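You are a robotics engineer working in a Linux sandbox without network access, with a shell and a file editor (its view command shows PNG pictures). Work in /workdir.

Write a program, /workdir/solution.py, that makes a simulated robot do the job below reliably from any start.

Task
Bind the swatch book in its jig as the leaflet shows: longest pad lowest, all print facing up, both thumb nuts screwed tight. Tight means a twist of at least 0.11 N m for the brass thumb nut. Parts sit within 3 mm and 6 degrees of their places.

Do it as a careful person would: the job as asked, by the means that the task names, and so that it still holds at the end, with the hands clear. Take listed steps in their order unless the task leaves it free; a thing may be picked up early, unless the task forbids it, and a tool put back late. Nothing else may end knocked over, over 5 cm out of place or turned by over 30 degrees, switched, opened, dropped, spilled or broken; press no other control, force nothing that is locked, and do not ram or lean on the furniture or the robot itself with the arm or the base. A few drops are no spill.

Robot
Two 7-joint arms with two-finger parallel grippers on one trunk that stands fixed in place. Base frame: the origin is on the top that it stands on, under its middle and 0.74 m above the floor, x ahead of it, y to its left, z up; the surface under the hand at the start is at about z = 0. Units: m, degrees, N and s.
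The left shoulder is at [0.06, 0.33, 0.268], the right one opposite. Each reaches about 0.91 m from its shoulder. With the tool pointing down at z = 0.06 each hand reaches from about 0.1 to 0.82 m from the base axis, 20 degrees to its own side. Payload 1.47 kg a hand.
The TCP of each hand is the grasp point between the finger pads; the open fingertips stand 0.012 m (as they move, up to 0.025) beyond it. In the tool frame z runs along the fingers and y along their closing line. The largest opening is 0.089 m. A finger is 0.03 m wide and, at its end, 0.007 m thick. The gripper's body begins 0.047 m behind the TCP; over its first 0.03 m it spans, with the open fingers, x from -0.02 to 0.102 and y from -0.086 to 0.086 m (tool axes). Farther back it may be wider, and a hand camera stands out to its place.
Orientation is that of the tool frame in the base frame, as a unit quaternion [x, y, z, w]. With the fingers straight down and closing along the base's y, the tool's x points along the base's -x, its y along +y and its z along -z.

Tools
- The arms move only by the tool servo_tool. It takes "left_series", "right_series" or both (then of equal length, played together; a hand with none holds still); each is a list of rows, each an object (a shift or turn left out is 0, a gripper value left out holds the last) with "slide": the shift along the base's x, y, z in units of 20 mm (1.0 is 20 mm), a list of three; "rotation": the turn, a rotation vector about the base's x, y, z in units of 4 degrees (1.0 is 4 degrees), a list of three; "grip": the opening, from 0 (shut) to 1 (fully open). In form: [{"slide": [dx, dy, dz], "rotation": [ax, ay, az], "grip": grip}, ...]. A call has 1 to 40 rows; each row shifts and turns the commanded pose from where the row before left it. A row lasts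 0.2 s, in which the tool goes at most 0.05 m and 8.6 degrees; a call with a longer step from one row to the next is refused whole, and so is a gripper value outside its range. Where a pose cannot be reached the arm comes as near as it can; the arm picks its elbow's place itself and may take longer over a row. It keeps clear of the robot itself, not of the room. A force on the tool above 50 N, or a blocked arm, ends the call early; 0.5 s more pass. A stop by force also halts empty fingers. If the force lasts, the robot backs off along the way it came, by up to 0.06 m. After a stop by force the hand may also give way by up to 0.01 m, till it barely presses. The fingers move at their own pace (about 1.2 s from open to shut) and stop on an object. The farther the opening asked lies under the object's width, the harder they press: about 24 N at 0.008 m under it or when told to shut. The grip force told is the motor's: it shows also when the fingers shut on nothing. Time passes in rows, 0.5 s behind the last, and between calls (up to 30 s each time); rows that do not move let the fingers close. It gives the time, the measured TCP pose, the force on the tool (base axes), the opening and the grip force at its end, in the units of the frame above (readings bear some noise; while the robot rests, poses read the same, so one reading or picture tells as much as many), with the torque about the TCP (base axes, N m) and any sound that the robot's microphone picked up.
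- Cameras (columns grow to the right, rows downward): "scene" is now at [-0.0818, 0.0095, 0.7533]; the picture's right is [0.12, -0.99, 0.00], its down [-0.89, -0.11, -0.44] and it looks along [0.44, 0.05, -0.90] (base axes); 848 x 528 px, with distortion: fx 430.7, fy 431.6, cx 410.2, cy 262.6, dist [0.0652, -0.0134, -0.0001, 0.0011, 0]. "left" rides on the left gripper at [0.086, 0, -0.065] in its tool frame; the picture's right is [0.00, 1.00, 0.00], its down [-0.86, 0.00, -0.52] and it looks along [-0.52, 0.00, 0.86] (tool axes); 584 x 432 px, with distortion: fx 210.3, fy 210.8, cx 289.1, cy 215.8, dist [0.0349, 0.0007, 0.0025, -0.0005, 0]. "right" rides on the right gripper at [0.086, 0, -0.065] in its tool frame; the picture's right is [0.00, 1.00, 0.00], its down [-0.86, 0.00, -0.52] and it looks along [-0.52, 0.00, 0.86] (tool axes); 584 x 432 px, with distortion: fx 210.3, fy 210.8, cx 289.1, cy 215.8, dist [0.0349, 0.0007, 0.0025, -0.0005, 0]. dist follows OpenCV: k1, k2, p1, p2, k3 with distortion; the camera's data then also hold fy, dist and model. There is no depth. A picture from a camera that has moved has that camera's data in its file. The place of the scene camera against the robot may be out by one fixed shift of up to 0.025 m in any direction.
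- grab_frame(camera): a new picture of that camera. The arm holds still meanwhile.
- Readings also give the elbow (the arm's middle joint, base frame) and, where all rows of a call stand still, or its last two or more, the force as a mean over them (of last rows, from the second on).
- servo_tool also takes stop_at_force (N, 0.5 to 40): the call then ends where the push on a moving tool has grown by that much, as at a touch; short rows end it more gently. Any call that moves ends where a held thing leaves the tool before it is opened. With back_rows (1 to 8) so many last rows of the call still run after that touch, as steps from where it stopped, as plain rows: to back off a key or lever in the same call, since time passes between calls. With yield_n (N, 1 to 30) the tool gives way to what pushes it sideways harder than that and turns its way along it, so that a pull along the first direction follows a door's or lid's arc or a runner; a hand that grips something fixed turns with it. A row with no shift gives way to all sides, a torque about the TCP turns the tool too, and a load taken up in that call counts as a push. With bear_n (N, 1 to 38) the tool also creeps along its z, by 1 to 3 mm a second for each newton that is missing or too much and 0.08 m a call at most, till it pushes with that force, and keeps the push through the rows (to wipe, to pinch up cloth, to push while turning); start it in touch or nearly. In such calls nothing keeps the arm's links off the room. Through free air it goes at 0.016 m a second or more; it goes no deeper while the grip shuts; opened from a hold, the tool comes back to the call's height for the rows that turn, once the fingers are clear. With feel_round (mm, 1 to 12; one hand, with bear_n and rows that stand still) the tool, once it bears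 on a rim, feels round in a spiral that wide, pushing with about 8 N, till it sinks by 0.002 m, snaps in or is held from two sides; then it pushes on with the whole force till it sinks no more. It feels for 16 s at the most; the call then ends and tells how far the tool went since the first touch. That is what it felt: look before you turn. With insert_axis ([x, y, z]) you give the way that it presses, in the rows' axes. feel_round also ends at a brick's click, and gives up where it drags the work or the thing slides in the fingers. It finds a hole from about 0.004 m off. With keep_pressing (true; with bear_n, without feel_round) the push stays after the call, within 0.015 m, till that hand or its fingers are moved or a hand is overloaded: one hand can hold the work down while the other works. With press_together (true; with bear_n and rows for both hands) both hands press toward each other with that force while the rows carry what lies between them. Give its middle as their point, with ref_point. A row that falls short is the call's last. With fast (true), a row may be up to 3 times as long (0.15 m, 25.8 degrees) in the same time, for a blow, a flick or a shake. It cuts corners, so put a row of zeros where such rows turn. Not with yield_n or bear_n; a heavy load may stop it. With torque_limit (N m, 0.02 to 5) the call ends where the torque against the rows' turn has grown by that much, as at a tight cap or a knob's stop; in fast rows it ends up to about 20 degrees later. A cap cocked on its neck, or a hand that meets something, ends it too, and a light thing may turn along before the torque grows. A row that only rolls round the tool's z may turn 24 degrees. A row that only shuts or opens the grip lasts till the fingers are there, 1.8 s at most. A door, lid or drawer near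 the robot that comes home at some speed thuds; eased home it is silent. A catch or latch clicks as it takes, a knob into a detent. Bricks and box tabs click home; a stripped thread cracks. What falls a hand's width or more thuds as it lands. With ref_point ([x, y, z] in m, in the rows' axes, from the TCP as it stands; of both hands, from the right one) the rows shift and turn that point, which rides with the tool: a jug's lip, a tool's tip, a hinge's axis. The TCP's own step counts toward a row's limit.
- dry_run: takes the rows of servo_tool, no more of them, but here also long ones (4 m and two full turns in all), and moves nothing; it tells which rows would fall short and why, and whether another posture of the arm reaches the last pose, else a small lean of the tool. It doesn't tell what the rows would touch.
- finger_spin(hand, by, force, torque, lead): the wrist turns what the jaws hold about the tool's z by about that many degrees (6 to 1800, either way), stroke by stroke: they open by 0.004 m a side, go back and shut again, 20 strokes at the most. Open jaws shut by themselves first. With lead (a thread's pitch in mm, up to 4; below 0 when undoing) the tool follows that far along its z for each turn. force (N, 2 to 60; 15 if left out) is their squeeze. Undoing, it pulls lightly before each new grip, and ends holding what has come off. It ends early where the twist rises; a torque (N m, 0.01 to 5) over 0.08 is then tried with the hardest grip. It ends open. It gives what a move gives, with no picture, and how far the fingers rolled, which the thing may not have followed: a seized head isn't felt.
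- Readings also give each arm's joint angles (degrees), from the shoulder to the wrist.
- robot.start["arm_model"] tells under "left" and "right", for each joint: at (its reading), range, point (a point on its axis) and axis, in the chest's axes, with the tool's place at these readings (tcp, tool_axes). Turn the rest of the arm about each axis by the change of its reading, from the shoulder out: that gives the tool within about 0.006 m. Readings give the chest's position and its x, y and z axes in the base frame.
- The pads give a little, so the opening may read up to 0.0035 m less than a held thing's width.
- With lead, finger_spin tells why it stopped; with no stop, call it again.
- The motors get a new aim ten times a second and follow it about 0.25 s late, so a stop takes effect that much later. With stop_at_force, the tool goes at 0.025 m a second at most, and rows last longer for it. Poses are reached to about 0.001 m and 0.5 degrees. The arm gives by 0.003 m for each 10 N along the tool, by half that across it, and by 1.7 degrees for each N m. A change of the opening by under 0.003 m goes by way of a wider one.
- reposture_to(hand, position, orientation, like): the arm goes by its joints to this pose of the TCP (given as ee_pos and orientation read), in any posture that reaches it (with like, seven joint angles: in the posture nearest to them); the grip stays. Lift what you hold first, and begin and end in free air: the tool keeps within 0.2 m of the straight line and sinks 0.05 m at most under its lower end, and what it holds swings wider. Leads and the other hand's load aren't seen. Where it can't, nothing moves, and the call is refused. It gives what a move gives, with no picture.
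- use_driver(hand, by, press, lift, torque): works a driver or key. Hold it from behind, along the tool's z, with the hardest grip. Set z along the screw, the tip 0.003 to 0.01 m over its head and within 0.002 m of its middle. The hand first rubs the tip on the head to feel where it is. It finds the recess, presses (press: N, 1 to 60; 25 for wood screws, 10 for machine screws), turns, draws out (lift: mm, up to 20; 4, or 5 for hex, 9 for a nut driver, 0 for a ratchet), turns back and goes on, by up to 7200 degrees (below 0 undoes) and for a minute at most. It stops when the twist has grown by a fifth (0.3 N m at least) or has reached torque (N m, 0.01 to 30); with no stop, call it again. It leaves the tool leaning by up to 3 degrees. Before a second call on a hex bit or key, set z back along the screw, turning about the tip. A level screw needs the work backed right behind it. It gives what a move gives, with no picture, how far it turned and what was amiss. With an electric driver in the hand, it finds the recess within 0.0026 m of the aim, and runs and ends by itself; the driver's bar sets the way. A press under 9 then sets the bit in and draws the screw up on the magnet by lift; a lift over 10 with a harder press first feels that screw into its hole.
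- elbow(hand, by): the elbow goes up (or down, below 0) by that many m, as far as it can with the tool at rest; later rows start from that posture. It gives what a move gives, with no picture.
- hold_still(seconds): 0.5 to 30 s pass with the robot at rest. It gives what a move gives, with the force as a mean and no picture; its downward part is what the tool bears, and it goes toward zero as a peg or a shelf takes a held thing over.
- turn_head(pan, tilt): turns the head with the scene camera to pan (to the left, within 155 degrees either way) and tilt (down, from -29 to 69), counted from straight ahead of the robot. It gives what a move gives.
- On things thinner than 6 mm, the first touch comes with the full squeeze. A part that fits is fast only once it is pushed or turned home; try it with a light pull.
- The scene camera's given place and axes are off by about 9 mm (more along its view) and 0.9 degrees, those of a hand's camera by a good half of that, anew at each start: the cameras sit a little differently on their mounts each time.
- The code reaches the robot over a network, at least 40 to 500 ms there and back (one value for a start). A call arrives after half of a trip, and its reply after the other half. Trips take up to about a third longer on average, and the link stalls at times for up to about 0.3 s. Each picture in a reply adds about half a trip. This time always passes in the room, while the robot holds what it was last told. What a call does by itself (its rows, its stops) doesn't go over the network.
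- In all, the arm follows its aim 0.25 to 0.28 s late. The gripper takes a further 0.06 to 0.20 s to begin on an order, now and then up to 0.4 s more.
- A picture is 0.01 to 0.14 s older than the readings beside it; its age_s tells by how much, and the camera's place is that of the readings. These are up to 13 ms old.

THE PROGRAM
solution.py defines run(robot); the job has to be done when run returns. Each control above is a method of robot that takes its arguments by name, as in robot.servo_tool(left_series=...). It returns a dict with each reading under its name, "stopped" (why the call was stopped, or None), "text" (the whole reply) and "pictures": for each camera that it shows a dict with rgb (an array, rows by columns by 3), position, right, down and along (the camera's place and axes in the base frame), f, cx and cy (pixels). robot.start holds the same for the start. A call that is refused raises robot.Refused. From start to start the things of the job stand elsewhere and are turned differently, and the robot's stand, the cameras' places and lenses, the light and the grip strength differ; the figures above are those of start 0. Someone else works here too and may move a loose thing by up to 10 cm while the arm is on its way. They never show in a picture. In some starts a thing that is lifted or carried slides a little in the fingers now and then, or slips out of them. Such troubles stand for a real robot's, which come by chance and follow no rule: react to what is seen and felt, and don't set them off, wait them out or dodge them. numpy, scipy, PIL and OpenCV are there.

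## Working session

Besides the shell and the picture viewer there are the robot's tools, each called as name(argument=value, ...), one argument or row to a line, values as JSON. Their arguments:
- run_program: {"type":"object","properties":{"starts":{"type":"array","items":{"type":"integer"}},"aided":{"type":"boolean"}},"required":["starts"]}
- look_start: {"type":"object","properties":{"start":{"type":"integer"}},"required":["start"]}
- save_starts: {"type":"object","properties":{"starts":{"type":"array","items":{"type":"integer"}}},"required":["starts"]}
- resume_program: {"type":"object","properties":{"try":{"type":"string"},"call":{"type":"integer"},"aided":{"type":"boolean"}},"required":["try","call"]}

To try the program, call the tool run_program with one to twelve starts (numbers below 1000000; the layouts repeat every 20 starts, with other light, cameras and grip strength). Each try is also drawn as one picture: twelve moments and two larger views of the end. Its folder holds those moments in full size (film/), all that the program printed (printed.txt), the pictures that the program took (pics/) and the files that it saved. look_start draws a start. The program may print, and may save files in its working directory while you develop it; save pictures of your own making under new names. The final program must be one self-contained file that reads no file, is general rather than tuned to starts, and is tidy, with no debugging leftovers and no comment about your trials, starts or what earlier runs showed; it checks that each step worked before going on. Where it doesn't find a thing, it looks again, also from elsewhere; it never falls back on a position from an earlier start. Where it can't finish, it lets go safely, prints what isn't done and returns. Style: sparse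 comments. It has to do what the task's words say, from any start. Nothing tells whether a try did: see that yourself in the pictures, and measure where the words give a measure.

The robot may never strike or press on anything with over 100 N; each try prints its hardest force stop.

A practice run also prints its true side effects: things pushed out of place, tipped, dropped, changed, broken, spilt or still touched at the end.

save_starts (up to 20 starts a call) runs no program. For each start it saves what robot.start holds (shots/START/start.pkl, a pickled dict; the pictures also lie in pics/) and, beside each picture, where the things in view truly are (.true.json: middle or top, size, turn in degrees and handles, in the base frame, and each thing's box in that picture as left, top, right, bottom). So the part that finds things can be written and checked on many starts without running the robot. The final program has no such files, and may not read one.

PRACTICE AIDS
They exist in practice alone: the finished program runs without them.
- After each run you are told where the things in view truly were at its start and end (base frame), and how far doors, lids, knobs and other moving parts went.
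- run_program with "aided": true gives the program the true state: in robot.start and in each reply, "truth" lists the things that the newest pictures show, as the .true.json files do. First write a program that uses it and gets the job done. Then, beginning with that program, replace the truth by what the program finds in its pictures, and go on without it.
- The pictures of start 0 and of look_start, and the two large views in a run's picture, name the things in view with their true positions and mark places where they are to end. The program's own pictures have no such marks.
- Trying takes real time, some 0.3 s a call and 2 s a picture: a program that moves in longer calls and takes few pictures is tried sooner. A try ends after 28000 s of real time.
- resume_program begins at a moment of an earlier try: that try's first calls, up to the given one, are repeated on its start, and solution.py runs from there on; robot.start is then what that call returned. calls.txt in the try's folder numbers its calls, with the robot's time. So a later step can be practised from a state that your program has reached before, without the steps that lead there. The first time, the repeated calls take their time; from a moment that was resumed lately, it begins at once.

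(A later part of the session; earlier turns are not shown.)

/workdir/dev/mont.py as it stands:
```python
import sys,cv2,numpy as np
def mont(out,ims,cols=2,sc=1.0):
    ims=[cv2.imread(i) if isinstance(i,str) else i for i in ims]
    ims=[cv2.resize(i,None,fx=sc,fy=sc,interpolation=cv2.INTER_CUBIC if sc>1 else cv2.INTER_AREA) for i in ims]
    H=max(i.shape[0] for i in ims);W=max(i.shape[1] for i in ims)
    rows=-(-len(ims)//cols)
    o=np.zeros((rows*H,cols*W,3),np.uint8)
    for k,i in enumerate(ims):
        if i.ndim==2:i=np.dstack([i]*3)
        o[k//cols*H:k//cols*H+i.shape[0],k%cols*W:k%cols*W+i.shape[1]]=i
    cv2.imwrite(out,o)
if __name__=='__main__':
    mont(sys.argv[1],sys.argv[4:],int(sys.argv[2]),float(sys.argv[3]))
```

```bash
cd /workdir; sed -n 1,340p src/3_job.py
```

```text
class Setback(Exception):
    """A step did not work."""


class Lost(Setback):
    """A thing is nowhere to be seen."""


LOOK_HEIGHT, LOOK_LIMIT = 0.13, 0.50
FINE = [10, 6, 4, 2.5, 2, 1.5]
PITCH, THREAD_LENGTH = 0.8, 4.6  # mm
SNUG, TIGHT = 0.14, 0.18  # N m
JIG_X, JIG_Y = (-0.215, 0.038), 0.049


def lying(plate, xy, yaw, z):
    return level(*xy, z, yaw) @ pose(-middle_of(plate))


def along(yaw, wanted):
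    """The direction of a line that is nearer to the wanted one."""
    return wanted + wrap(2 * (yaw - wanted)) / 2


def turned(T, point, turn=(0, 0, 0), shift=(0, 0, 0)):
    """A pose turned about one of its own points, and shifted, in its own axes."""
    return T @ pose(np.add(point, shift), turn) @ pose(-np.asarray(point))


def fit_plate(views, plate, start, slack, reaches=FINE, fingers=np.inf):
    return fit(views, lambda v, T, reach: plate_edges(v, T, plate, reach, fingers=fingers), start, slack, reaches)


def fit_upright(views, edges_of, start, slack=0.003, rise=1e-5, reaches=FINE[1:]):
    return fit(views, edges_of, start, [slack, slack, rise, 0.01, 0.01, 0.01], reaches)


def merit(found, marks='holes'):
    return found.support.get('side', 0) + found.support.get(marks, 0)


def best_of(fits, score, enough):
    """The first fit that scores enough, else the best one."""
    best = None
    for found in fits:
        best = found if best is None or score(found) > score(best) else best
        if score(best) >= enough:
            break
    return best


def grasp_of(plate, T, x):
    """The tool's pose for gripping across a plate at x, with the camera towards its holes."""
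    spot = T @ pose((x, 0, 0))
    if tilt_of(T) < 3:
        spot = level(*spot[:3, 3], yaw_of(T))
    maybe_piled = 'pad' in plate.name and spot[2, 3] > REST_TOP + plate.thickness + 0.003
    depth = plate.thickness + (0 if maybe_piled else 0.0015)
    return spot @ pose((0, 0, finger_length(WIDTH) - depth)) @ FLIP


def clutter(view, points, plate=None):
    """The share of these points that shows something other than bare table or that plate."""
    pixels = view.project(points)[None]
    other = 1 - sample(view.likeness(plate), pixels) if plate else 1
    return float(np.mean(ramp(sample(view.hsv[1], pixels), 0.14, 0.26) * other))


def beside(T, near, far):
    """Points just over the table where the fingers come down, from near to far beside the tool."""
    spots = [[x, side * y, 0] for side, x, y in product((-1, 1), np.linspace(-0.02, 0.02, 9), np.linspace(near, far, 5))]
    return apply(level(*T[:2, 3], 0.006, yaw_of(T)), spots)


class Job:
    def __init__(self, robot):
        self.robot = robot
        self.arms = [Arm(robot, 'left'), Arm(robot, 'right')]
        self.views, self.lookouts = [], 0
        self.jigs, self.hints, self.blocked = {}, {}, []
        self.bound, self.tight = [], set()
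        self.screwers = {}
        self.carried = None

    @property
    def stack(self):
        return sum(plate.thickness for plate in self.bound)

    @property
    def jig(self):
        return next(iter(self.jigs.values()))

    # Getting about and finding things

    def go(self, arm, target, **options):
        for other in self.arms:
            if other is not arm:
                other.park()
        if arm.parked or abs(arm.joints[2]) > 35:
            arm.unfold(np.clip(bearing(target[:2, 3] - arm.base), -45, 45), 0.33, 0.24, np.clip(arm.roll(target), -160, 160))
        return arm.travel(target, **options)

    def hands_for(self, xy, yaw):
        return sorted(self.arms, key=lambda arm: arm.effort(upright(xy, 0, yaw)))

    def look_at(self, arm, xy, yaw, z=LOOK_HEIGHT, grip=OPEN):
        self.go(arm, upright(arm.clear_of_robot([min(xy[0], LOOK_LIMIT), xy[1]]), z, yaw), grip=grip)
        return arm.look()

    def look_around(self):
        """New pictures of the table by the head and both hands, each time from another place."""
        x, y, yaw = [(0.33, 0.29, 90), (0.30, 0.10, 90), (0.30, 0.52, 90), (0.36, 0.20, 10)][self.lookouts % 4]
        self.lookouts += 1
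        for arm in self.arms:
            arm.park()
        self.views = [View(self.robot.grab_frame(camera='scene')['pictures']['scene'])]
        for arm in self.arms:
            self.views.append(self.look_at(arm, (x, y * arm.sign), yaw, 0.30, WIDE))

    def search(self, name, sight, examine):
        """Examines the sightings of a thing, the best first, and looks around anew till one is confirmed."""
        for lap in range(5):
            if lap or not self.views:
                self.look_around()
            sightings = sorted((s for view in self.views for s in sight(view)), key=lambda s: -s.score)
            if name in self.hints:
                sightings.insert(0, self.hints.pop(name))
            tried = []
            for seen in sightings:
                if len(tried) < 4 and 0.03 < seen.xy[0] < 0.72 and all(distance(seen.xy, xy) > 0.04 for xy in tried):
                    tried.append(seen.xy)
                    log(name, 'lap', lap, round(seen.score, 2), np.round(seen.xy, 3), round(seen.yaw))  #D
                    found = examine(seen)
                    if found:
                        return found
        raise Lost(f'the {name} was not found')

    def attempt(self, step, *arguments, tries=9):
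        for remaining in reversed(range(tries)):
            try:
                return step(*arguments)
            except (Setback, self.robot.Refused) as trouble:
                print(f'Setback: {trouble}')
                log(f'SETBACK {trouble}')  #D
                self.let_go()
                if not remaining or isinstance(trouble, Lost):
                    raise Setback(str(trouble))

    def let_go(self):
        """Puts what a hand still carries back where it came from, and lifts the hands clear."""
        if self.carried:
            (arm, grasp, opening), self.carried = self.carried, None
            if arm.gap > 0.008:
                arm.travel(backed(grasp, 0.04))
                arm.move(grasp, step=0.003, stop_at_force=4)
            arm.grip(opening)
        for arm in self.arms:
            if arm.aim[2, 3] < TRAVEL_HEIGHT - 0.01:
                arm.rise()

    def check_hold(self, arm, name, width):
        if arm.gap < width - 0.005:
            (_, _, opening), self.carried = self.carried, None
            self.hints[name] = Sighting(1, arm.pose[:2, 3], yaw_of(arm.pose))
            arm.grip(opening)
            raise Setback(f'the {name} slipped out of the fingers')

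    # The jig

    def find_jig(self):
        sight = lambda view: sight_plates(view, BACK_COVER, BACK_COVER_TOP)
        [jig] = self.search('back cover', sight, self.examine_jig)
        for arm in reversed(self.arms):
            if not any(self.calibrate(arm, turned(jig, middle_of(BACK_COVER), (0, 0, turn))) for turn in (0, 180, 3, 183)):
                raise Setback(f'the {arm.side} camera could not measure the posts')
            jig = self.jigs[arm]

    def jigs_in(self, view, xy):
        """The back cover near a place, either way round."""
        fits = [fit([view], jig_edges, lying(BACK_COVER, seen.xy, seen.yaw + turn, BACK_COVER_TOP),
                    [0.008, 0.008, 1e-4, 0.05, 0.05, 3], FINE[:4])
                for seen in sight_plates(view, BACK_COVER, BACK_COVER_TOP)[:2] if distance(seen.xy, xy) < 0.06
                for turn in (0, 180)]
        for found in fits: show('  jig?', found)  #D
        return [found for found in fits if found.support.get('side', 0) > 0.5]

    def examine_jig(self, seen):
        fits = self.jigs_in(self.look_at(self.arms[1], seen.xy, along(seen.yaw, 90), 0.15), seen.xy)
        fits = [found for found in fits if found.support.get('posts', 0) > 0.1]
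        return fits and [max(fits, key=lambda found: found.support['posts']).pose]

    def calibrate(self, arm, jig):
        """Measures the posts and how the hand's camera sits on its mount, from five places; tells whether it could."""
        views = []
        for back, z, turn in ((0.07, 0.15, 0), (0.04, 0.12, -80), (-0.01, 0.09, 0), (0.04, 0.085, 0), (0.08, 0.085, 0)):
            yaw = yaw_of(jig) + turn
            views.append(self.look_at(arm, jig[:2, 3] - back * heading(yaw), yaw, z))
            if len(views) == 1:
                poses = [found.pose for found in self.jigs_in(views[0], apply(jig, middle_of(BACK_COVER)))]
                jig = next((T for T in poses if distance(T[:, 3], jig[:, 3]) < 0.06), jig)
        found = fit(views, jig_edges, jig, [0.008, 0.008, 1e-4, 0.05, 0.05, 3], [20, 14] + FINE, calibrate=True)
        show('jig ' + arm.side, found); log('  mount', np.round(found.mount[:3, 3] * 1e3, 2), np.round(turn_of(found.mount), 2))  #D
        if min(found.support.get(group, 0) for group in ('side', 'head', 'posts')) > 0.55:
            arm.mount, self.jigs[arm] = found.mount, found.pose
        return arm in self.jigs

    def track_posts(self, arm, view):
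        """The book has some play in the jig."""
        found = fit_upright([view], both_posts_edges, self.jigs[arm], 0.001, reaches=FINE[2:])
        log('  posts', np.round((inv(self.jigs[arm]) @ found.pose)[:2, 3] * 1e3, 2), brief(found))  #D
        if found.support.get('posts', 0) > 0.75:
            shift = pose((inv(self.jigs[arm]) @ found.pose)[:3, 3] * [1, 1, 0])
            self.jigs = {hand: jig @ shift for hand, jig in self.jigs.items()}

    def off_jig(self, xy):
        """The shortest way from the jig's outline to a place, in the jig's axes."""
        x, y, _ = apply(inv(self.jig), [*xy[:2], 0])
        return np.array([x - np.clip(x, *JIG_X), y - np.clip(y, -JIG_Y, JIG_Y)])

    def ground(self, points):
        """The height of the jig or the book under these points."""
        x, y, _ = apply(inv(self.jig), points).T
        ground = BACK_COVER_TOP * ((x > JIG_X[0]) & (x < JIG_X[1]) & (abs(y) < JIG_Y))
        for plate in self.bound:
            ground += plate.thickness * (abs(x - middle_of(plate)[0]) < plate.length / 2 + 0.002) * (abs(y) < WIDTH / 2 + 0.002)
        ground[(abs(x) < 0.012) & (abs(abs(y) - HOLE_SIDE) < 0.009)] = BACK_COVER_TOP + POST_LENGTH
        return ground

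    def lack(self, points):
        """How much higher these points would have to be to clear the table, the jig and the book."""
        return max(0.0, (self.ground(points) + 0.0005 - points[:, 2]).max())

    # Pads and cover

    def on_posts(self, plate, T):
        error = inv(self.jig) @ T
        return np.linalg.norm(error[:2, 3]) < 0.004 and abs(yaw_of(error)) < 5 and error[2, 3] - plate.thickness < POST_LENGTH - 0.003

    def find_plate(self, plate):
        top = REST_TOP + plate.thickness
        return self.search(plate.name, lambda view: sight_plates(view, plate, top), lambda seen: self.examine_plate(plate, seen))

    def plate_in(self, views, plate, xy):
        """The fit of a plate near a place; it may lie flat, or aslant on other things."""
        def starts():
            for view in views:
                for seen in [s for s in sight_plates(view, plate, top) if distance(s.xy, xy) < 0.2][:1]:
                    yield [lying(plate, seen.xy, seen.yaw + turn, top) for turn in (0, 180)]
                    yield poses_from_corners(view, plate, seen.outline)
            for seen in [s for s in sight_plates(views[0], plate, 0.03) if distance(s.xy, xy) < 0.2][:1]:
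                for tilt in ((0, 0, 0), (25, 0, 0), (-25, 0, 0), (0, -15, 0), (0, 15, 0)):
                    yield [turned(lying(plate, seen.xy, seen.yaw + turn, 0.03), middle_of(plate), tilt) for turn in (0, 180)]

        top = REST_TOP + plate.thickness
        slack = [0.008, 0.008, 0.015, 10, 10, 3]
        score = lambda found: self.worth(plate, found)
        found = best_of((max((fit_plate(views, plate, start, slack, [14] + FINE) for start in group), key=score)
                         for group in starts() if group), score, 1.7)
        if found: show(f'  hover{len(views)}', found)  #D
        return found

    def worth(self, plate, found):
        return merit(found, 'head' if self.on_posts(plate, found.pose) else 'holes') * (-0.004 < found.pose[2, 3] < 0.1)

    def examine_plate(self, plate, seen):
        """Measures a plate from above, and also from the side unless it plainly lies flat."""
        for z in (LOOK_HEIGHT, LOOK_HEIGHT, 0.17, 0.11):
            yaw = along(seen.yaw, yaw_of(self.jig))
            arm = self.hands_for(seen.xy, yaw)[0]
            view = self.look_at(arm, seen.xy, yaw, z)
            near = [s for s in sight_plates(view, plate, REST_TOP + plate.thickness) if distance(s.xy, seen.xy) < 0.2]
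            if not near or near[0].xy[0] > 0.66:
                return None
            centred, seen = distance(near[0].xy, arm.pose[:, 3]) < 0.08, near[0]
            found = self.plate_in([view], plate, seen.xy)
            if self.worth(plate, found) < 1.6 or tilt_of(found.pose) > 2:
                if not centred and distance(arm.clear_of_robot(seen.xy), arm.pose[:, 3]) > 0.04 and seen.xy[0] < LOOK_LIMIT:
                    continue
                aside = 0.06 * heading(yaw - 90) * (1 if arm.pose[0, 3] < 0.4 else -1)
                found = self.plate_in([view, self.look_at(arm, arm.pose[:2, 3] + aside, yaw, z)], plate, seen.xy)
            if self.worth(plate, found) > 1.3:
                self.hints[plate.name] = Sighting(1, apply(found.pose, middle_of(plate))[:2], yaw_of(found.pose))
                return arm, found.pose, view

    def slide(self, arm, plate, T, shift):
        """Slides a plate with the fingertips, leaning them where it lies close to the arm's base."""
        middle = apply(T, middle_of(plate))
        log('  slide', plate.name, np.round(middle, 3), np.round(shift, 3))  #D
        self.go(arm, upright(arm.clear_of_robot(middle), LOOK_HEIGHT, yaw_of(T)), grip=SHUT)
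        axis = T[:3, 0] * [1, 1, 0] * -np.sign(T[:2, 1] @ (middle[:2] - arm.base))
        for lean in (0, 25, 35, 45):
            touch = backed(pose(middle, lean * axis) @ level(0, 0, 0, yaw_of(T)) @ FLIP, finger_length(0))
            way = [raised(backed(touch, 0.05), 0.02), raised(touch, 0.014)]
            if arm.reaches(*way, touch, pose((*shift, 0)) @ touch):
                break
        else:
            raise Setback(f'the {plate.name} is out of reach')
        arm.move(*way)
        if not arm.move(raised(touch, -0.004), step=0.0015, stop_at_force=2.5):
            pressed = raised(arm.aim, -0.0012)
            arm.move(pressed, pose((*shift, 0)) @ pressed, step=0.003, **({} if lean else {'bear_n': 5}))
            log('  dragged', lean, arm.force)  #D
        arm.move(raised(backed(arm.aim, 0.02), 0.035))
        self.hints[plate.name] = Sighting(1, middle[:2] + shift, yaw_of(T))
        self.blocked = []

    def draw_out(self, arm, plate, T, view, shift):
        """Slides a plate along the rails of its rest, or first a plate that is in its way."""
        middle, length = apply(T, middle_of(plate)), np.linalg.norm(shift)
        for other in PLATES[len(self.bound):]:
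            for seen in sight_plates(view, other, middle[2])[:other != plate]:
                ahead, aside = (seen.xy - middle[:2]) @ shift / length, (seen.xy - middle[:2]) @ T[:2, 0]
                lacking = length + WIDTH + 0.024 - ahead
                if seen.score > 0.4 and ahead > 0.03 and abs(aside) < 0.1 and lacking > 0.004:
                    arm, T, view = self.find_plate(other)
                    return self.draw_out(arm, other, T, view, shift / length * (lacking + 0.006))
        self.slide(arm, plate, T, shift)

    def way_out(self, arm, plate, T, view):
        """The shortest slide after which a plate lies on bare table, in reach and with room for the fingers."""
        flat = level(*T[:2, 3], 0.004, yaw_of(T))
        face = apply(flat, [[x, y, 0] for x, y in product(np.linspace(HOLE_INSET - plate.length, HOLE_INSET, 16), np.linspace(-0.03, 0.03, 7))])
        middle = flat @ pose(middle_of(plate))
        room = beside(middle, 0.03, 0.05)

        def cost(shift):
            shift = np.array([*shift, 0])
            over_jig = [np.mean(self.ground(face + share * shift) > 0) for share in (0, 0.3, 0.6, 1)]
            stuck = 2 * (max(over_jig) > over_jig[0]) + (over_jig[-1] > 0) + self.ground(room + shift).any()
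            end = middle[:3, 3] + shift
            remote = distance(end, arm.clear_of_robot(end)) + max(0, end[0] - 0.48)
            crowding = clutter(view, room + shift, plate) + clutter(view, face + shift, plate)
            return np.linalg.norm(shift) + stuck + 4 * remote + 0.4 * crowding

        return min((length * heading(angle) for length, angle in product((0.025, 0.04, 0.06, 0.08, 0.11), range(0, 360, 20))), key=cost)

    def plate_grasps(self, plate, T, view):
        """The grasps that have room for the fingers, the one nearest to the plate's middle first."""
```

```bash
cd /workdir; sed -n 340,700p src/3_job.py
```

```text
        """The grasps that have room for the fingers, the one nearest to the plate's middle first."""
        T = raised(T, max(0, plate.thickness - apply(T, corners_of(plate))[:, 2].min()))
        choices = []
        for offset in np.arange(-0.024, 0.061, 0.012):
            x = middle_of(plate)[0] + offset
            grasp = grasp_of(plate, T, x)
            body = apply(grasp, [[0, side * 0.086, -0.04] for side in (-1, 1)])
            grasp = raised(grasp, self.lack(np.vstack([body, fingertips(grasp, WIDTH, 0.066, 0.073)])))
            bite = -apply(inv(T), fingertips(grasp, WIDTH))[:, 2].mean()
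            crowding = clutter(view, beside(grasp, 0.033, 0.046), plate) * (grasp[2, 3] < finger_length(WIDTH) + 0.008)
            if -0.088 < x < -0.026 and bite > 0.002 and all(distance(grasp[:, 3], xy) > 0.02 for xy in self.blocked):
                choices.append((abs(offset) + 10 * max(0, 0.004 - bite) + 0.3 * crowding, grasp))
        return [grasp for _, grasp in sorted(choices, key=lambda choice: choice[0])]

    def pick_plate(self, arm, plate, T, view):
        """Grips a plate and gives its pose in the hand, or nothing where it first had to be slid."""
        hover = None
        for _ in range(4):
            grasps = self.plate_grasps(plate, T, view)[:3]
            grasp = next((grasp for grasp in grasps if arm.reaches(*arm.route(backed(grasp, 0.035)), grasp)), None)
            if grasp is None:
                return self.free_plate(arm, plate, T, view)
            if hover is not None and distance(backed(grasp, 0.035)[:, 3], hover[:, 3]) < 0.014:
                break
            hover = backed(grasp, 0.035)
            arm.travel(hover, grip=OPEN)
            found = fit_plate([arm.look()], plate, T, [0.003, 0.003, 0.004, 3, 3, 2], [16] + FINE)
            show('  low', found)  #D
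            if merit(found) < 1.15:
                raise Setback(f'the {plate.name} has moved')
            T = found.pose
        arm.move(backed(grasp, 0.03), backed(grasp, 0.018))
        if arm.move(grasp, step=0.004, stop_at_force=5) or arm.pose[2, 3] < grasp[2, 3] + 0.002:
            arm.grip(0.5)
        log('  grip', np.round((inv(grasp) @ arm.pose)[:3, 3] * 1e3, 1), arm.gap, arm.force)  #D
        if abs(arm.gap - WIDTH) > 0.004:
            self.blocked.append(grasp[:2, 3])
            arm.grip(OPEN)
            arm.move(backed(grasp, 0.035))
            raise Setback(f'the {plate.name} was not gripped')
        self.carried, self.blocked = (arm, grasp, OPEN), []
        held = inv(arm.pose) @ T
        if tilt_of(T) > 3:
            top = max(corners_of(plate), key=lambda corner: apply(T, corner)[2])
            arm.move(level(*apply(T, top), yaw_of(T)) @ pose(-top) @ inv(held), step=0.01)
        return held

    def free_plate(self, arm, plate, T, view):
        offset = apply(T, middle_of(plate))[:2] - arm.base
        on_rest = tilt_of(T) < 3 and abs(T[2, 3] - plate.thickness - REST_TOP) < 0.003 and self.off_jig(T[:, 3]).any()
        if on_rest and np.linalg.norm(offset) < 0.21:
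            outward = T[:2, 1] * np.sign(T[:2, 1] @ offset)
            needed = np.sqrt(0.21 ** 2 - min(0.2, abs(T[:2, 0] @ offset)) ** 2) - outward @ offset
            self.draw_out(arm, plate, T, view, outward * np.clip(needed, 0.02, 0.1))
        else:
            self.slide(arm, plate, T, self.way_out(arm, plate, T, view))

    def in_hand(self, arm, plate, held):
        """Measures how the plate sits in the fingers now."""
        view = arm.look()
        self.check_hold(arm, plate.name, WIDTH)
        between = inv(held)[:3, 3] * [1, 0, 0]
        starts = (turned(arm.pose @ held, between, (0, pitch, 0), (slide, 0, 0))
                  for slide, pitch in [(0, 0), (0.008, 0), (-0.008, 0), (0, 10), (0, -10), (0, 22), (0, -22)])
        found = best_of((fit_plate([view], plate, start, [0.006, 0.002, 0.006, 1.5, 6, 1], [24, 16] + FINE, between[0]) for start in starts),
                        merit, 1.45)
        now = inv(arm.pose) @ found.pose
        log('  held', np.round((FLIP @ now @ pose(between))[:3, 3] * 1e3, 1), np.round(turn_of(FLIP @ now), 1), 'off', np.round((inv(self.jigs[arm]) @ found.pose)[:3, 3] * 1e3, 1), brief(found), arm.gap)  #D
        if merit(found) < 1.15 or tilt_of(now) > 15:
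            raise Setback(f'the {plate.name} sits badly in the fingers')
        return now

    def thread(self, arm, plate, held):
        """Carries a plate over the posts, lowers it down them and lets go."""
        at = lambda height: raised(self.jigs[arm], height + plate.thickness) @ inv(held)
        height = lambda: (inv(self.jigs[arm]) @ arm.pose @ held)[2, 3] - plate.thickness
        for _ in range(4):
            arm.move(*arm.route(at(POST_LENGTH + 0.03)))
            held = self.in_hand(arm, plate, held)
            if arm.stopped or not all(arm.move(at(POST_LENGTH + above)) for above in (0.014, 0.01)):
                continue
            held = self.in_hand(arm, plate, held)
            if not all(arm.move(at(POST_LENGTH + above)) for above in (0.006, 0.003)):
                self.check_hold(arm, plate.name, WIDTH)
                continue
            arm.move(at(self.stack + 0.001), step=0.002, stop_at_force=3.5)
            for _ in range(3):
                log('  down to', round(height() * 1e3, 1), round((height() - self.stack) * 1e3, 1), arm.force)  #D
                self.check_hold(arm, plate.name, WIDTH)
                if height() < self.stack + 0.0025:
                    break
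                arm.move(*spiral(arm.aim, 0.001), at(self.stack + 0.001), step=0.002, stop_at_force=5)
            found = fit_plate([arm.look()], plate, arm.pose @ held, [1e-5, 0.002, 0.003, 1.5, 4, 1], [16] + FINE, inv(held)[0, 3])
            self.check_hold(arm, plate.name, WIDTH)
            log('  lowered', np.round((inv(self.jigs[arm]) @ found.pose)[:3, 3] * 1e3, 1), brief(found))  #D
            if found.support.get('side', 0) > 0.55 and self.on_posts(plate, found.pose):
                log('  release at', round((height() - self.stack) * 1e3, 1), arm.force)  #D
                self.carried = None
                return arm.grip(OPEN)
        raise Setback(f'the {plate.name} did not go onto the posts')

    def bind(self, plate):
        for _ in range(8):
            arm, T, view = self.find_plate(plate)
            if self.on_posts(plate, T):
                break
            held = self.pick_plate(arm, plate, T, view)
            if held is not None:
                self.thread(arm, plate, held)
                break
        else:
            raise Setback(f'the {plate.name} could not be got at')
        self.seat(arm, plate)
        self.bound.append(plate)

    def press_home(self, arm, place):
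        """Works a plate down the posts with the fingertips; tells whether it is felt to lie on the stack."""
        touch = upright(apply(place, [-0.021, 0, 0]), place[2, 3] + finger_length(0), yaw_of(place))
        arm.move(raised(touch, TRAVEL_HEIGHT - touch[2, 3]), grip=SHUT)
        arm.grip(SHUT)
        for lap in range(4):
            arm.move(*(spiral(arm.aim, 0.002) if lap else []), raised(touch, -0.003), step=0.003, stop_at_force=12 if lap else 5)
            log('  pressed to', round((arm.pose[2, 3] - touch[2, 3]) * 1e3, 1), arm.force)  #D
            if arm.pose[2, 3] < touch[2, 3] + 0.0012:
                break
        home = arm.pose[2, 3] < touch[2, 3] + 0.0012
        arm.rise()
        return home

    def seat(self, arm, plate):
        """Checks that the plate lies flat and straight on the stack, and puts that right."""
        middle, felt = middle_of(plate), False
        self.hints[plate.name] = Sighting(1, apply(self.jig, middle)[:2], yaw_of(self.jig))
        for remaining in (3, 2, 1, 0):
            view = self.look_at(arm, apply(self.jigs[arm], middle), yaw_of(self.jigs[arm]), TRAVEL_HEIGHT)
            self.track_posts(arm, view)
            place = raised(self.jigs[arm], self.stack + plate.thickness)
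            found = fit_plate([view], plate, place, [0.003, 0.003, 0.006, 1.5, 3, 2], [16] + FINE)
            if merit(found, 'head') < 1.3:
                found = self.plate_in([view], plate, apply(place, middle)) or found
            log('  seat', np.round((inv(place) @ found.pose)[:3, 3] * 1e3, 1), np.round(turn_of(inv(place) @ found.pose), 1), brief(found))  #D
            if merit(found, 'head') < 1.1 or not self.on_posts(plate, found.pose):
                break
            error = inv(place) @ found.pose
            if not felt and (error[2, 3] > 0.0025 or plate == PLATES[-1]):
                felt = self.press_home(arm, place)
            elif abs(yaw_of(error)) * plate.length > 0.16 and remaining:
                self.square(arm, place, middle[0], 0.004)
            else:
                return
        raise Setback(f'the {plate.name} is not seated on the stack')

    def square(self, arm, top, x, depth):
        """Squeezes the sides of the stack, so deep under its top, to line the plates up."""
        grasp = top @ pose((x, 0, finger_length(WIDTH) - depth)) @ FLIP
        self.go(arm, raised(grasp, depth + 0.008), grip=OPEN)
        if arm.move(grasp, step=0.004, stop_at_force=5):
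            arm.grip(0.6)
            arm.grip(OPEN)
        arm.rise()

    # Thumb nuts

    def loose_nuts(self, view):
        sightings = [seen for seen in sight_nuts(view) if self.off_jig(seen.xy).any()]
        return [seen._replace(score=seen.score * (1 - 0.5 * ramp(seen.xy[0], 0.5, 0.6))) for seen in sightings]

    def examine_nut(self, seen):
        """A nut on the table is in the same place from two viewpoints; a picture of one is not."""
        arm = self.hands_for(seen.xy, 90)[0]
        before = None
        for back, z in ((0.0, LOOK_HEIGHT), (0.06, 0.12), (0.02, LOOK_HEIGHT), (0.07, 0.12)):
            view = self.look_at(arm, seen.xy - [0, back], 90, z, WIDE)
            near = sorted(self.loose_nuts(view), key=lambda s: distance(s.xy, seen.xy))
            fits = [fit_upright([view], nut_edges, level(*s.xy, 0, 0)) for s in near[:3] if distance(s.xy, seen.xy) < 0.14]
            for found in fits: show('  nut?', found)  #D
            fits = [found.pose for found in fits if found.support.get('nut', 0) > 0.55]
            if not fits:
                return None
            if before is not None and distance(fits[0][:, 3], before[:, 3]) < 0.002:
                self.hints['thumb nut'] = Sighting(1, fits[0][:2, 3], 0)
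                return fits[0], view
            before, seen = fits[0], Sighting(1, fits[0][:2, 3], 0)

    def nut_grasps(self, T, view):
        """Hands and poses for gripping a nut, the roomiest first; close to its base an arm has to lean."""
        choices = []
        for arm, yaw, lean in product(self.arms, range(0, 360, 30), (0, 12, 24)):
            tips = level(*T[:2, 3], T[2, 3] + max(0.004, 0.001 + 0.015 * np.sin(np.radians(lean))), yaw)
            grasp = backed(tips @ pose(turn=(0, lean, 0)) @ FLIP, finger_length(NUT_WIDTH))
            camera, wrist = apply(grasp, [[0.1, 0, 0], [0, 0, -0.2]])
            cramped = ramp(camera[0], 0.44, 0.62) + ramp(distance(camera, arm.clear_of_robot(camera)), 0, 0.15)
            cramped += 3 * ramp(distance(wrist, arm.base), 0.225, 0.17) + ramp(abs(arm.roll(grasp)), 150, 175)
            body = apply(grasp, [[x, y, -0.04] for x in np.arange(0.02, 0.11, 0.01) for y in np.arange(-0.04, 0.05, 0.01)])
            struck = self.lack(np.vstack([body, fingertips(grasp, NUT_WIDTH, 0.034)])) > 0
            cost = arm.effort(grasp) + 2 * clutter(view, beside(grasp, 0.018, 0.03)) + clutter(view, beside(grasp, 0.03, 0.046)) + 0.5 * cramped + 0.008 * lean + 2 * struck
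            choices.append((cost, arm, grasp))
        choices.sort(key=lambda choice: choice[0])
        first = choices[0][1]
        return [c[1:] for c in choices if c[1] is first][:10] + [c[1:] for c in choices if c[1] is not first][:6]

    def pick_nut(self):
        T, view = self.search('thumb nut', self.loose_nuts, self.examine_nut)
        for arm, grasp in self.nut_grasps(T, view):
            if arm.parked:
                self.look_at(arm, T[:2, 3], yaw_of(grasp))
            if arm.reaches(*arm.route(backed(grasp, 0.08)), grasp):
                break
        else:
            raise Setback('the thumb nut is out of reach')
        log('  nut grasp', arm.side, round(yaw_of(grasp)), round(tilt_of(grasp)))  #D
        arm.travel(backed(grasp, 0.08), grip=NARROW)
        for above in (0.025, 0.012, 0.0):
            if not arm.move(backed(grasp, above), step=0.005, stop_at_force=5):
                raise Setback('the hand met something at the thumb nut')
            found = fit_upright([arm.look()], nut_edges, T)
            show('  nut', found)  #D
            if found.support.get('nut', 0) < 0.45 or distance(found.pose[:, 3], T[:, 3]) > 0.005:
                raise Setback('the thumb nut has moved')
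            grasp, T = pose((*(found.pose - T)[:2, 3], 0)) @ grasp, found.pose
        held = inv(arm.pose) @ level(*T[:3, 3], yaw_of(grasp))
        held[1, 3] = 0
        arm.grip(SHUT)
        if abs(arm.gap - NUT_WIDTH) > 0.0025:
            arm.grip(NARROW)
            raise Setback('the thumb nut was not gripped')
        self.carried = arm, grasp, NARROW
        return arm, held

    def post(self, arm, side):
        return self.jigs[arm] @ pose((0, side * HOLE_SIDE, POST_LENGTH))

    def put_nut(self, side):
        """Sets a nut on the tip of its post."""
        arm, held = self.pick_nut()
        self.screwers[side] = arm
        at = lambda x, z: post @ pose((x, 0, z)) @ inv(held)
        floor = lambda xy: TRAVEL_HEIGHT - 0.045 * ramp(np.linalg.norm(self.off_jig(xy)), 0.03, 0.07)
        for turn in (0, -50, 50, -90):
            post = self.post(arm, side) @ pose(turn=(0, 0, turn))
            if arm.reaches(*arm.route(at(-0.012, 0.02), floor), at(0, 0)):
                break
        arm.move(*arm.route(at(-0.012, 0.02), floor), step=0.02)
        view = arm.look()
        self.check_hold(arm, 'thumb nut', NUT_WIDTH)
        found = fit_upright([view], post_edges, post, 0.001, reaches=FINE[2:])
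        log('  post', np.round((inv(post) @ found.pose)[:2, 3] * 1e3, 2), brief(found))  #D
        if found.support.get('posts', 0) > 0.6:
            post = found.pose
        for z in (0.01, 0.006, 0.003, -0.003):
            arm.move(at(0, z), step=0.01 if z > 0 else 0.001)
            self.check_hold(arm, 'thumb nut', NUT_WIDTH)
        # A nut that has caught must not be lifted again: it would take the book along.
        log('  nut depth', np.round((inv(post) @ arm.pose @ held)[:3, 3] * 1e3, 2), arm.force)  #D
        if (post - arm.pose @ held)[2, 3] < 0.0018 and not arm.feel_in():
            raise Setback('the thumb nut did not go onto its post')
        log('  nut depth', np.round((inv(post) @ arm.pose @ held)[:3, 3] * 1e3, 2), arm.force)  #D
        self.carried = None
        self.hints['thumb nut'] = Sighting(1, post[:2, 3], 0)
        if tilt_of(arm.pose) > 3:
            arm.grip(NARROW)
            arm.move(backed(arm.aim, 0.03))

    def nut_gap(self, side):
        """How far a nut on that post stands above the front cover, if there is one."""
        arm = self.screwers[side]
        post = self.post(arm, side)
        view = self.look_at(arm, post[:2, 3], yaw_of(post), TRAVEL_HEIGHT, WIDE)
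        seat = raised(post, self.stack - POST_LENGTH)
        found = best_of((fit_upright([view], nut_edges, raised(seat, gap), 0.0003, 0.004) for gap in (0, 0.004)),
                        lambda found: found.support.get('nut', 0), 0.8)
        log('  nut gap', np.round((inv(seat) @ found.pose)[:3, 3] * 1e3, 2), brief(found))  #D
        if found.support.get('nut', 0) > 0.55 and distance(found.pose[:, 3], post[:, 3]) < 0.003:
            return found.pose[2, 3] - seat[2, 3]

    def screw(self, side, torque, calls):
        """Turns a nut till the twist rises to the torque; gives the degrees that took, or nothing."""
        arm, rolled = self.screwers[side], 0
        post = self.post(arm, side)
        lowest = self.jigs[arm][2, 3] + self.stack + finger_length(NUT_WIDTH) + 0.0045
        if distance(arm.aim[:, 3], post[:, 3]) > 0.005 or arm.aim[2, 3] > lowest + 0.015:
            self.go(arm, upright(post[:2, 3], lowest + 0.018, yaw_of(post)), grip=NARROW)
            arm.move(upright(post[:2, 3], lowest, yaw_of(post)), step=0.005, stop_at_force=5)
        for _ in range(calls):
            rolled += arm.spin(900, torque=torque, lead=PITCH)
            if arm.stopped:
                break
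            arm.move(upright(post[:2, 3], max(lowest, arm.aim[2, 3]), yaw_of(arm.aim)))
        risen = 'rose' in (arm.stopped or '')
        arm.rise(grip=NARROW)
        return rolled if risen else None

    def fasten(self, side):
        if side not in self.screwers or self.nut_gap(side) is None:
            self.put_nut(side)
        rolled = self.screw(side, SNUG, 5)
        if rolled is None:
            raise Setback('the thumb nut did not take hold')
        if rolled < 0.75 * 360 * THREAD_LENGTH / PITCH:
            gap = self.nut_gap(side)
            if gap is None or gap > 0.003:
                raise Setback('the thumb nut is not screwed down')
        self.hints.pop('thumb nut', None)

    def tighten(self, side):
        if self.screw(side, TIGHT, 1) is None and self.screw(side, SNUG, 1) is None:
            raise Setback('the thumb nut did not become tight')
        self.tight.add(side)

    def run(self):
        try:
            self.find_jig()
            for plate in PLATES:
                self.attempt(self.bind, plate)
            for side in (-1, 1):
                self.attempt(self.fasten, side)
            for side in (1, -1):
                self.attempt(self.tighten, side, tries=2)
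            print('The swatch book is bound and both thumb nuts are tight.')
        except Setback as trouble:
            missing = [f'placing the {plate.name}' for plate in PLATES[len(self.bound):]]
            missing += [f'tightening {2 - len(self.tight)} of the 2 thumb nuts']
            print(f'Stopped: {trouble}. Not done: {", ".join(missing)}.')
        for arm in self.arms:
            arm.park()


def run(robot):
    Job(robot).run()
```

```bash
cd /workdir; ls runs | tail -30; cat dev/debug.py; cat dev/chaos.py; cat dev/drops.sh; cat dev/at.py; cat dev/util.py
```

```text
009_start10
010_start10
011_start10
012_start18
012_start19
013_start1
013_start2
013_start3
013_start4
013_start5
013_start6
013_start7
013_start8
014_start2
015_start2
016_start2
017_start1
018_start1
019_start2
019_start5
019_start6
019_start8
020_start11
020_start9
021_start9
022_start11
022_start9
023_start11
023_start9
024_start0


np.set_printoptions(suppress=True, linewidth=220)
def log(*a):
    with open('log.txt', 'a') as f: f.write(" ".join(map(str, a)) + "\n")
def brief(F): return ' '.join(f'{k[:2]}{v:.2f}' for k, v in F.support.items())
def show(name, F):
    log(name, np.round(F.pose[:3, 3] * 1e3, 1), np.round(turn_of(inv(level(0, 0, 0, yaw_of(F.pose))) @ F.pose)[:2], 1), round(yaw_of(F.pose), 1), brief(F))


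def truth_of(robot, side, word):
    t = robot.grab_frame(camera=side).get('truth') or []
    t = t['things'] if isinstance(t, dict) and 'things' in t else t
    return [(x['centre'], x['yaw'], x['tilt'], x['foot_top_z']) for x in t if word in x['name']]


class Chaos(Job):
    DROPS = 2
    def thread(self, arm, plate, held):
        n = self.drops.get(plate.name, 0)
        if n >= self.DROPS:
            return Job.thread(self, arm, plate, held)
        self.drops[plate.name] = n + 1
        rng = self.rng
        target = raised(self.jigs[arm], POST_LENGTH + 0.03 + plate.thickness) @ inv(held)
        kind = rng.random()
        if kind < 0.7:
            away = arm.aim[:2, 3] - target[:2, 3]
            if np.linalg.norm(away) < 0.12: away = heading(rng.uniform(0, 360))
            off = away / np.linalg.norm(away) * rng.uniform(0, 0.11)
            target = pose((*off, 0)) @ target @ pose(turn=(0, 0, rng.normal(0, 10)))
        elif kind < 0.8:
            target = raised(target, -rng.uniform(0.005, 0.025))
        else:
            target = upright(arm.clear_of_robot(arm.aim[:2, 3] + rng.normal(0, 0.04, 2)), 0.1, yaw_of(arm.aim) + rng.normal(0, 10))
        arm.move(*arm.route(target))
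        self.check_hold(arm, plate.name, WIDTH)
        v = rng.normal(0, 0.3, 2) * (rng.random() < 0.5)
        arm.note(self.robot.servo_tool(**{arm.side + '_series': [{'grip': OPEN, 'slide': [*v, 0.01]}, {'slide': [*v, 0.01]}, {}]}))
        self.carried = None
        self.hints[plate.name] = Sighting(1, arm.pose[:2, 3], yaw_of(arm.pose))
        arm.rise(0.13)
        t = truth_of(self.robot, arm.side, plate.name.split()[0])
        log('DROP', plate.name, n, 'calls', [(np.round((inv(self.jig) @ [*c, 1])[:3] * 1e3), y, ti, f) for c, y, ti, f in t])
        raise Setback('')

    def attempt(self, step, *a, tries=9):
        return Job.attempt(self, step, *a, tries=tries + 3)

    def fasten(self, side):
        raise Lost('end of test')


def run(robot):
    global print
    print = lambda *a: a[0].startswith('Setback') or __import__('builtins').print(*a)
    job = Chaos(robot)
    job.drops = {}
    job.rng = np.random.default_rng(int(abs(robot.start['pictures']['scene']['position'][0]) * 1e7))
    job.run()
#!/bin/bash
grep -E "DROP|SETBACK the|hover2|^  low |^  slide|dragged|^  grip|dry|seat" $1/log.txt | sed -E 's/ +/ /g; s/array//g; s/he[0-9.]+ //; s/ calls//; s/hand would fall short//; s/SETBACK the [a-z]+ (pad|cover)/!!/; s/^ seat.*/ seat/; s/^ dry.*/ dry/; s/\[ /[/g; s/^ (low|hover2) \[[-0-9. ]+ ([-0-9.]+) ?\]/ \1 z\2/' | cut -c1-90 | awk '/DROP/{printf "\n"} {printf "%s |", $0}' | cut -c1-${2:-600}; echo
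# at.py run out t1 t2 ... : the pictures taken first after these robot times
import sys,glob,os
sys.path.insert(0,'/workdir/dev')
from mont import mont
d=sys.argv[1]
ps=[f for f in sorted(glob.glob(d+'/pics/*.png')) if not os.path.basename(f).startswith('000')]
cs=[l.split() for l in open(d+'/calls.txt') if 'grab_frame' in l]
import re
ts=[float(re.search(r'([\d.]+) ?s',' '.join(c))[1]) for c in cs]
out=[]
for t in sys.argv[3:]:
    k=0
    if '+' in t: t,k=t.split('+')
    i=next(i for i,x in enumerate(ts) if x>=float(t))+int(k); out.append(ps[i]); print(ps[i],cs[i][:3])
mont('v/a.png',out,int(sys.argv[2]),1.0 if len(out)<5 else 0.75)
import json,sys,glob,os,time,pickle
sys.path.insert(0,'/workdir/dev')
from mont import mont
for _f in sorted(glob.glob('/workdir/src/*.py')): exec(open(_f).read())
exec(open("/workdir/dev/debug.py").read()); log=print
np.set_printoptions(suppress=True,linewidth=200,precision=2)
def pic(path,m=np.eye(4)):
    d=json.load(open(path.replace('.png','.json')));d['rgb']=cv2.imread(path)[...,::-1].copy();return View(d,m)
def drawfit(v,edges,T,sc=2,box=None):
    im=cv2.resize(v.rgb[...,::-1].copy(),None,fx=sc,fy=sc,interpolation=cv2.INTER_CUBIC)
    for e in edges:
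        for p,q,f in zip(v.project(apply(T,e.points)),e.pixels,e.found):
            cv2.circle(im,tuple(np.round((p+.5)*sc-.5).astype(int).tolist()),0 if sc<4 else 1,(0,255,0),-1)
            if f: cv2.circle(im,tuple(np.round((q+.5)*sc-.5).astype(int).tolist()),0 if sc<4 else 1,(0,0,255),-1)
    if box is not None: im=im[box[1]*sc:box[3]*sc,box[0]*sc:box[2]*sc]
    return im
import re
def runinfo(d):
    t=open(d+('/log.txt' if os.path.exists(d+'/log.txt') else '/printed.txt')).read()
    M,J={},{}
    for m in re.finditer(r'jig (left|right) \[(.*?)\] \[.*?\] ([-\d.]+).*\n  mount \[(.*?)\] \[(.*?)\]',t):
        p=np.array(m[2].split(),float)/1e3
        J[m[1]]=level(*p,float(m[3])); M[m[1]]=pose(np.array(m[4].split(),float)/1e3,np.array(m[5].split(),float))
    return M,J
def pics(d):
    M,J=runinfo(d)
    for f in sorted(glob.glob(d+'/pics/*.png')):
        side=f.split('_')[-1][:-4]
        if side=='scene': continue
        j=json.load(open(f[:-4]+'.json'))
        G=pose(j['position']);G[:3,:3]=np.array([j['right'],j['down'],j['along']]).T
        yield f,side,G@inv(CAMERA),M.get(side,np.eye(4)),J.get(side)
def callof(d,n):
    """call number of picture n"""
    ps=[int(os.path.basename(f)[:3]) for f in sorted(glob.glob(d+'/pics/*.png')) if not os.path.basename(f).startswith('000')]
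    cs=[l.split() for l in open(d+'/calls.txt') if 'grab_frame' in l]
    return cs[ps.index(n)][:2]
```

```bash
cd /workdir; grep -n "green" runs/023_start9/log.txt | head -60
```

```text
117:green pad lap 0 0.83 [0.082 0.135] 70
123:  slide green pad [0.098 0.148 0.02 ] [-0.061  0.051]
128:green pad lap 0 1 [0.037 0.2  ] 70
135:  slide green pad [0.057 0.182 0.018] [-0.025  0.   ]
139:green pad lap 0 1 [0.032 0.182] 71
147:  slide green pad [0.051 0.182 0.012] [-0.019 -0.016]
151:green pad lap 0 1 [0.032 0.166] 70
158:  slide green pad [0.041 0.173 0.014] [-0.004  0.025]
163:green pad lap 0 1 [0.036 0.197] 70
170:  slide green pad [0.04  0.187 0.01 ] [-0.013 -0.022]
172:green pad lap 0 0.83 [0.082 0.135] 70
178:  slide green pad [0.037 0.187 0.005] [-0.11  0.  ]
183:SETBACK the green pad is out of reach
184:green pad lap 0 1 [0.037 0.187] 69
190:  slide green pad [0.038 0.187 0.006] [-0.11  0.  ]
195:SETBACK the green pad is out of reach
196:green pad lap 0 1 [0.038 0.187] 70
202:  slide green pad [0.038 0.187 0.007] [-0.11  0.  ]
207:SETBACK the green pad is out of reach
208:green pad lap 0 1 [0.038 0.187] 70
214:  slide green pad [0.038 0.187 0.006] [-0.11  0.  ]
219:SETBACK the green pad is out of reach
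220:green pad lap 0 1 [0.038 0.187] 70
226:  slide green pad [0.038 0.187 0.007] [-0.11  0.  ]
231:SETBACK the green pad is out of reach
232:green pad lap 0 1 [0.038 0.187] 70
238:  slide green pad [0.038 0.187 0.006] [-0.11  0.  ]
243:SETBACK the green pad is out of reach
244:green pad lap 0 1 [0.038 0.187] 70
250:  slide green pad [0.038 0.187 0.006] [-0.11  0.  ]
255:SETBACK the green pad is out of reach
256:green pad lap 0 1 [0.038 0.187] 70
262:  slide green pad [0.038 0.187 0.006] [-0.11  0.  ]
267:SETBACK the green pad is out of reach
268:green pad lap 0 1 [0.038 0.187] 70
274:  slide green pad [0.038 0.187 0.006] [-0.11  0.  ]
279:SETBACK the green pad is out of reach
280:green pad lap 0 1 [0.038 0.187] 70
286:  slide green pad [0.038 0.187 0.007] [-0.11  0.  ]
291:SETBACK the green pad is out of reach
292:green pad lap 0 1 [0.038 0.187] 70
298:  slide green pad [0.039 0.187 0.008] [-0.11  0.  ]
303:SETBACK the green pad is out of reach
304:green pad lap 0 1 [0.039 0.187] 70
310:  slide green pad [0.038 0.187 0.006] [-0.11  0.  ]
315:SETBACK the green pad is out of reach
```

```bash
cd /workdir; sed -n 112,150p runs/023_start9/log.txt | cut -c1-220; echo; grep -n -A12 "^green pad lap" runs/020_start9/log.txt | head -40 | cut -c1-200
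```

```text
  down to 6.9 2.4 [-0.3 -0.5 -0.7]
  lowered [ 0.3  0.1 11.4] he1.00 ho0.72 si0.96
  release at 2.3 [-0.3 -0.5 -0.7]
  posts [1.07 0.31] po1.00
  seat [-0.5  0.7 -0.3] [0.2 0.4 0. ] he1.00 ho0.78 si1.00
green pad lap 0 0.83 [0.082 0.135] 70
  hover1 [120.5 211.5  14.7] [ 2.  -0.5] 69.9 he1.00 ho0.95 si0.98
  hover2 [121.2 211.   19.7] [-4.5 -0.1] 69.9 he1.00 ho0.56 si0.96
    dry left [0.097 0.149 0.037] 70 left hand would fall short: row 3, 4, 5 (row 3: the arm would meet the robot's body; short by 0.008 m and 1.0 degrees; another posture of th
    dry left [0.093 0.137 0.037] 70 left hand would fall short: row 4, 5 (row 4: joint 4, 7 at its end (1 is at the shoulder); short by 0.008 m and 0.0 degrees; another posture
    dry left [0.101 0.16  0.037] 70 left hand would fall short: row 3, 4, 5 (row 3: the arm would meet the robot's body; short by 0.016 m and 2.0 degrees; another posture of th
  slide green pad [0.098 0.148 0.02 ] [-0.061  0.051]
    dry left [0.037 0.2   0.044] 70 left hand would fall short: row 3, 4 (row 3: joint 4, 7 at its end (1 is at the shoulder); short by 0.015 m and 0.0 degrees; no clear postur
    dry left [0.047 0.196 0.042] 70 left hand would fall short: row 4 (row 4: the arm would meet the robot's body; short by 0.01 m and 0.0 degrees; no clear posture reaches the
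    left 325.6 [0.1128 0.1437 0.0382] [ 0.9 -1.   0.4] ['stopped in row 13 (left hand): the force on the tool changed by as much as was asked; the commanded pose now l']
  dragged 35 [ 0.1 -0.3  0.2]
green pad lap 0 1 [0.037 0.2  ] 70
    SHORT left [0.046 0.184 0.13 ] [ 0.009   0.0043 -0.0174] [60.0, -57.0, 8.1, 177.1, 21.9, 76.8, 125.1]
  hover1 [ 79.4 244.7   9.3] [-14.3  -0.7] 70.4 he1.00 ho0.97 si0.98
  hover2 [ 78.8 245.2  16.4] [-23.1   1. ] 70.7 he0.64 ho0.44 si0.90
    dry left [0.051 0.184 0.035] 71 left hand would fall short: row 4, 5, 6 (row 4: the arm would meet the robot's body; short by 0.092 m and 24.0 degrees; no clear posture rea
    dry left [0.047 0.173 0.035] 71 left hand would fall short: row 4, 5, 6 (row 4: the arm would meet the robot's body; short by 0.089 m and 24.0 degrees; no clear posture rea
    dry left [0.055 0.196 0.035] 71 left hand would fall short: row 4, 5, 6 (row 4: the arm would meet the robot's body; short by 0.095 m and 24.0 degrees; no clear posture rea
  slide green pad [0.057 0.182 0.018] [-0.025  0.   ]
    dry left [0.032 0.182 0.042] 71 left hand would fall short: row 1, 2, 3, 4 (row 1: the arm would meet the robot's body; short by 0.026 m and 0.0 degrees; no clear posture r
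    left 346.8 [0.0666 0.1785 0.0377] [ 0.   0.3 -0.2] ['stopped in row 13 (left hand): the force on the tool changed by as much as was asked; the commanded pose now l']
  dragged 25 [ 0.8 -0.2 -0.4]
green pad lap 0 1 [0.032 0.182] 71
    SHORT left [0.009 0.19  0.13 ] [-0.0374 -0.0084 -0.0003] [150.0, -75.6, -33.5, 176.8, -33.2, 78.2, -141.1]
  hover1 [ 74.9 245.4  14.7] [-13.8  -0.2] 70.2 he0.67 ho1.00 si1.00
  hover1 [ 71.5 246.4   8.8] [-19.4  -0.4] 69.7 he0.83 ho0.62 si1.00
  hover2 [ 74.2 245.2  11.4] [-16.1   0.1] 70.0 he0.90 ho1.00 si0.94
    dry left [0.047 0.184 0.032] 70 left hand would fall short: row 5, 6, 7 (row 5: the arm would meet the robot's body; short by 0.079 m and 18.0 degrees; no clear posture rea
    dry left [0.043 0.172 0.032] 70 left hand would fall short: row 5, 6, 7 (row 5: the arm would meet the robot's body; short by 0.071 m and 16.0 degrees; no clear posture rea
    dry left [0.051 0.195 0.032] 70 left hand would fall short: row 5, 6, 7 (row 5: the arm would meet the robot's body; short by 0.083 m and 18.0 degrees; no clear posture rea
  slide green pad [0.051 0.182 0.012] [-0.019 -0.016]
    dry left [0.032 0.166 0.036] 70 left hand would fall short: row 1, 2, 3, 4 (row 1: the arm would meet the robot's body; short by 0.03 m and 0.0 degrees; no clear posture re
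    left 385.8 [0.0605 0.179  0.0361] [-0.5  0.6  0.8] ['stopped in row 11 (left hand): the force on the tool changed by as much as was asked; the commanded pose now l']
  dragged 25 [ 0.2  0.  -0.1]

118:green pad lap 0 0.83 [0.082 0.135] 70
119-  hover [121.2 212.   16.1] [ 0.6 -0. ] 70.0 he1.00 ho0.95 si0.93
120-    dry left [0.098 0.149 0.032] 70 left hand would fall short: row 4 (row 4: joint 4, 7 at its end (1 is at the shoulder); short by 0.033 m and 0.0 degrees; another posture of
121-orange pad lap 0 0.86 [0.166 0.105] 71
122-  hover [200.3 162.5  17.7] [-0.6 -0.1] 70.0 he1.00 ho1.00 si1.00
123-  slide orange pad [ 0.037 -0.013]
124-    left 331.2 [0.1855 0.1155 0.0398] [0.8 0.3 0.4] ['stopped in row 13 (left hand): the force on the tool changed by as much as was asked; the commanded pose now l']
125-  dragged [-2.4  1.2  6.7]
126:green pad lap 0 1 [0.098 0.149] 70
127-  hover [121.1 211.7  15.9] [ 0.9 -0.4] 69.8 he1.00 ho1.00 si0.98
128-    dry left [0.098 0.149 0.031] 70 left hand would fall short: row 4 (row 4: joint 4, 7 at its end (1 is at the shoulder); short by 0.024 m and 0.0 degrees; another posture of
129-  slide green pad [ 0.039 -0.014]
130-    dry left [0.137 0.135 0.04 ] 70 left hand would fall short: row 3 (row 3: joint 4, 7 at its end (1 is at the shoulder); short by 0.015 m and 0.0 degrees; another posture of
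131-    left 343.3 [0.1076 0.1447 0.0392] [ 0.4 -0.1  0.3] ['stopped in row 12 (left hand): the force on the tool changed by as much as was asked; the commanded pose now l']
132-  dragged [-1.8 -1.6  7.1]
133:green pad lap 0 1 [0.137 0.135] 70
134-  hover [160.4 196.9  17. ] [1.  0.5] 70.1 he1.00 ho1.00 si0.93
135-  low [160.8 196.7  17.1] [-0.3  0.4] 70.0 he1.00 ho1.00 si0.98
136-    SHORT left [0.138 0.134 0.068] [-0.0006  0.0019 -0.0042] [58.3, -39.3, 15.7, 179.4, 15.5, 39.7, 128.4]
137-SETBACK the green pad was not gripped
138:green pad lap 0 1 [0.138 0.134] 70
139-  hover [160.  196.   16.8] [ 0.6 -0. ] 69.3 he1.00 ho1.00 si0.92
140-  low [160.5 196.   17.3] [0.1 0.2] 69.2 he0.72 ho1.00 si0.97
141-DROP green pad 0 calls [(array([36., 56., -2.]), -103.0, 14, [0.0, 0.018])]
142-SETBACK chaos
143:green pad lap 0 1 [ 0.253 -0.018] 97
144-  hover [217.    8.    7.4] [-8.9  0.1] 77.0 he0.94 ho0.70 si1.00
145-  low [218.1   9.2  10.3] [-10.    0.4] 77.0 he1.00 ho0.70 si0.95
146-    SHORT right [ 0.197 -0.042  0.063] [-0.0024 -0.0017 -0.0059] [44.8, -10.3, 25.0, 161.0, -12.5, 27.6, 3.6]
147-SETBACK the green pad was not gripped
148:green pad lap 0 1 [ 0.202 -0.057] 77
149-  hover [215.2  13.2   8.5] [-8.9 -0.1] 77.0 he0.94 ho0.93 si1.00
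150-  low [215.6  11.9  11.3] [-8.6 -0.3] 76.9 he0.89 ho0.20 si0.98
151-    SHORT right [ 0.201 -0.017  0.062] [-0.0027 -0.0011 -0.0053] [45.1, -5.4, 24.2, 156.4, -13.6, 27.5, 4.6]
152-SETBACK the green pad was not gripped
153:green pad lap 0 1 [ 0.2   -0.052] 77
154-  hover [210.9  16.5   7.4] [-8.1 -0. ] 78.2 he1.00 ho0.97 si1.00
155-  slide green pad [-0.045  0.011]
156-    right 414.2 [ 0.1978 -0.0498  0.0356] [-0.7  0.7 -0.4] ['stopped in row 10 (right hand): the force on the tool changed by as much as was asked; the commanded pose now ']
157-    SHORT right [ 0.153 -0.038  0.034] [-0.0002 -0.0004 -0.008 ] [52.7, -4.2, 20.4, 162.6, 3.7, 21.2, -8.8]
```

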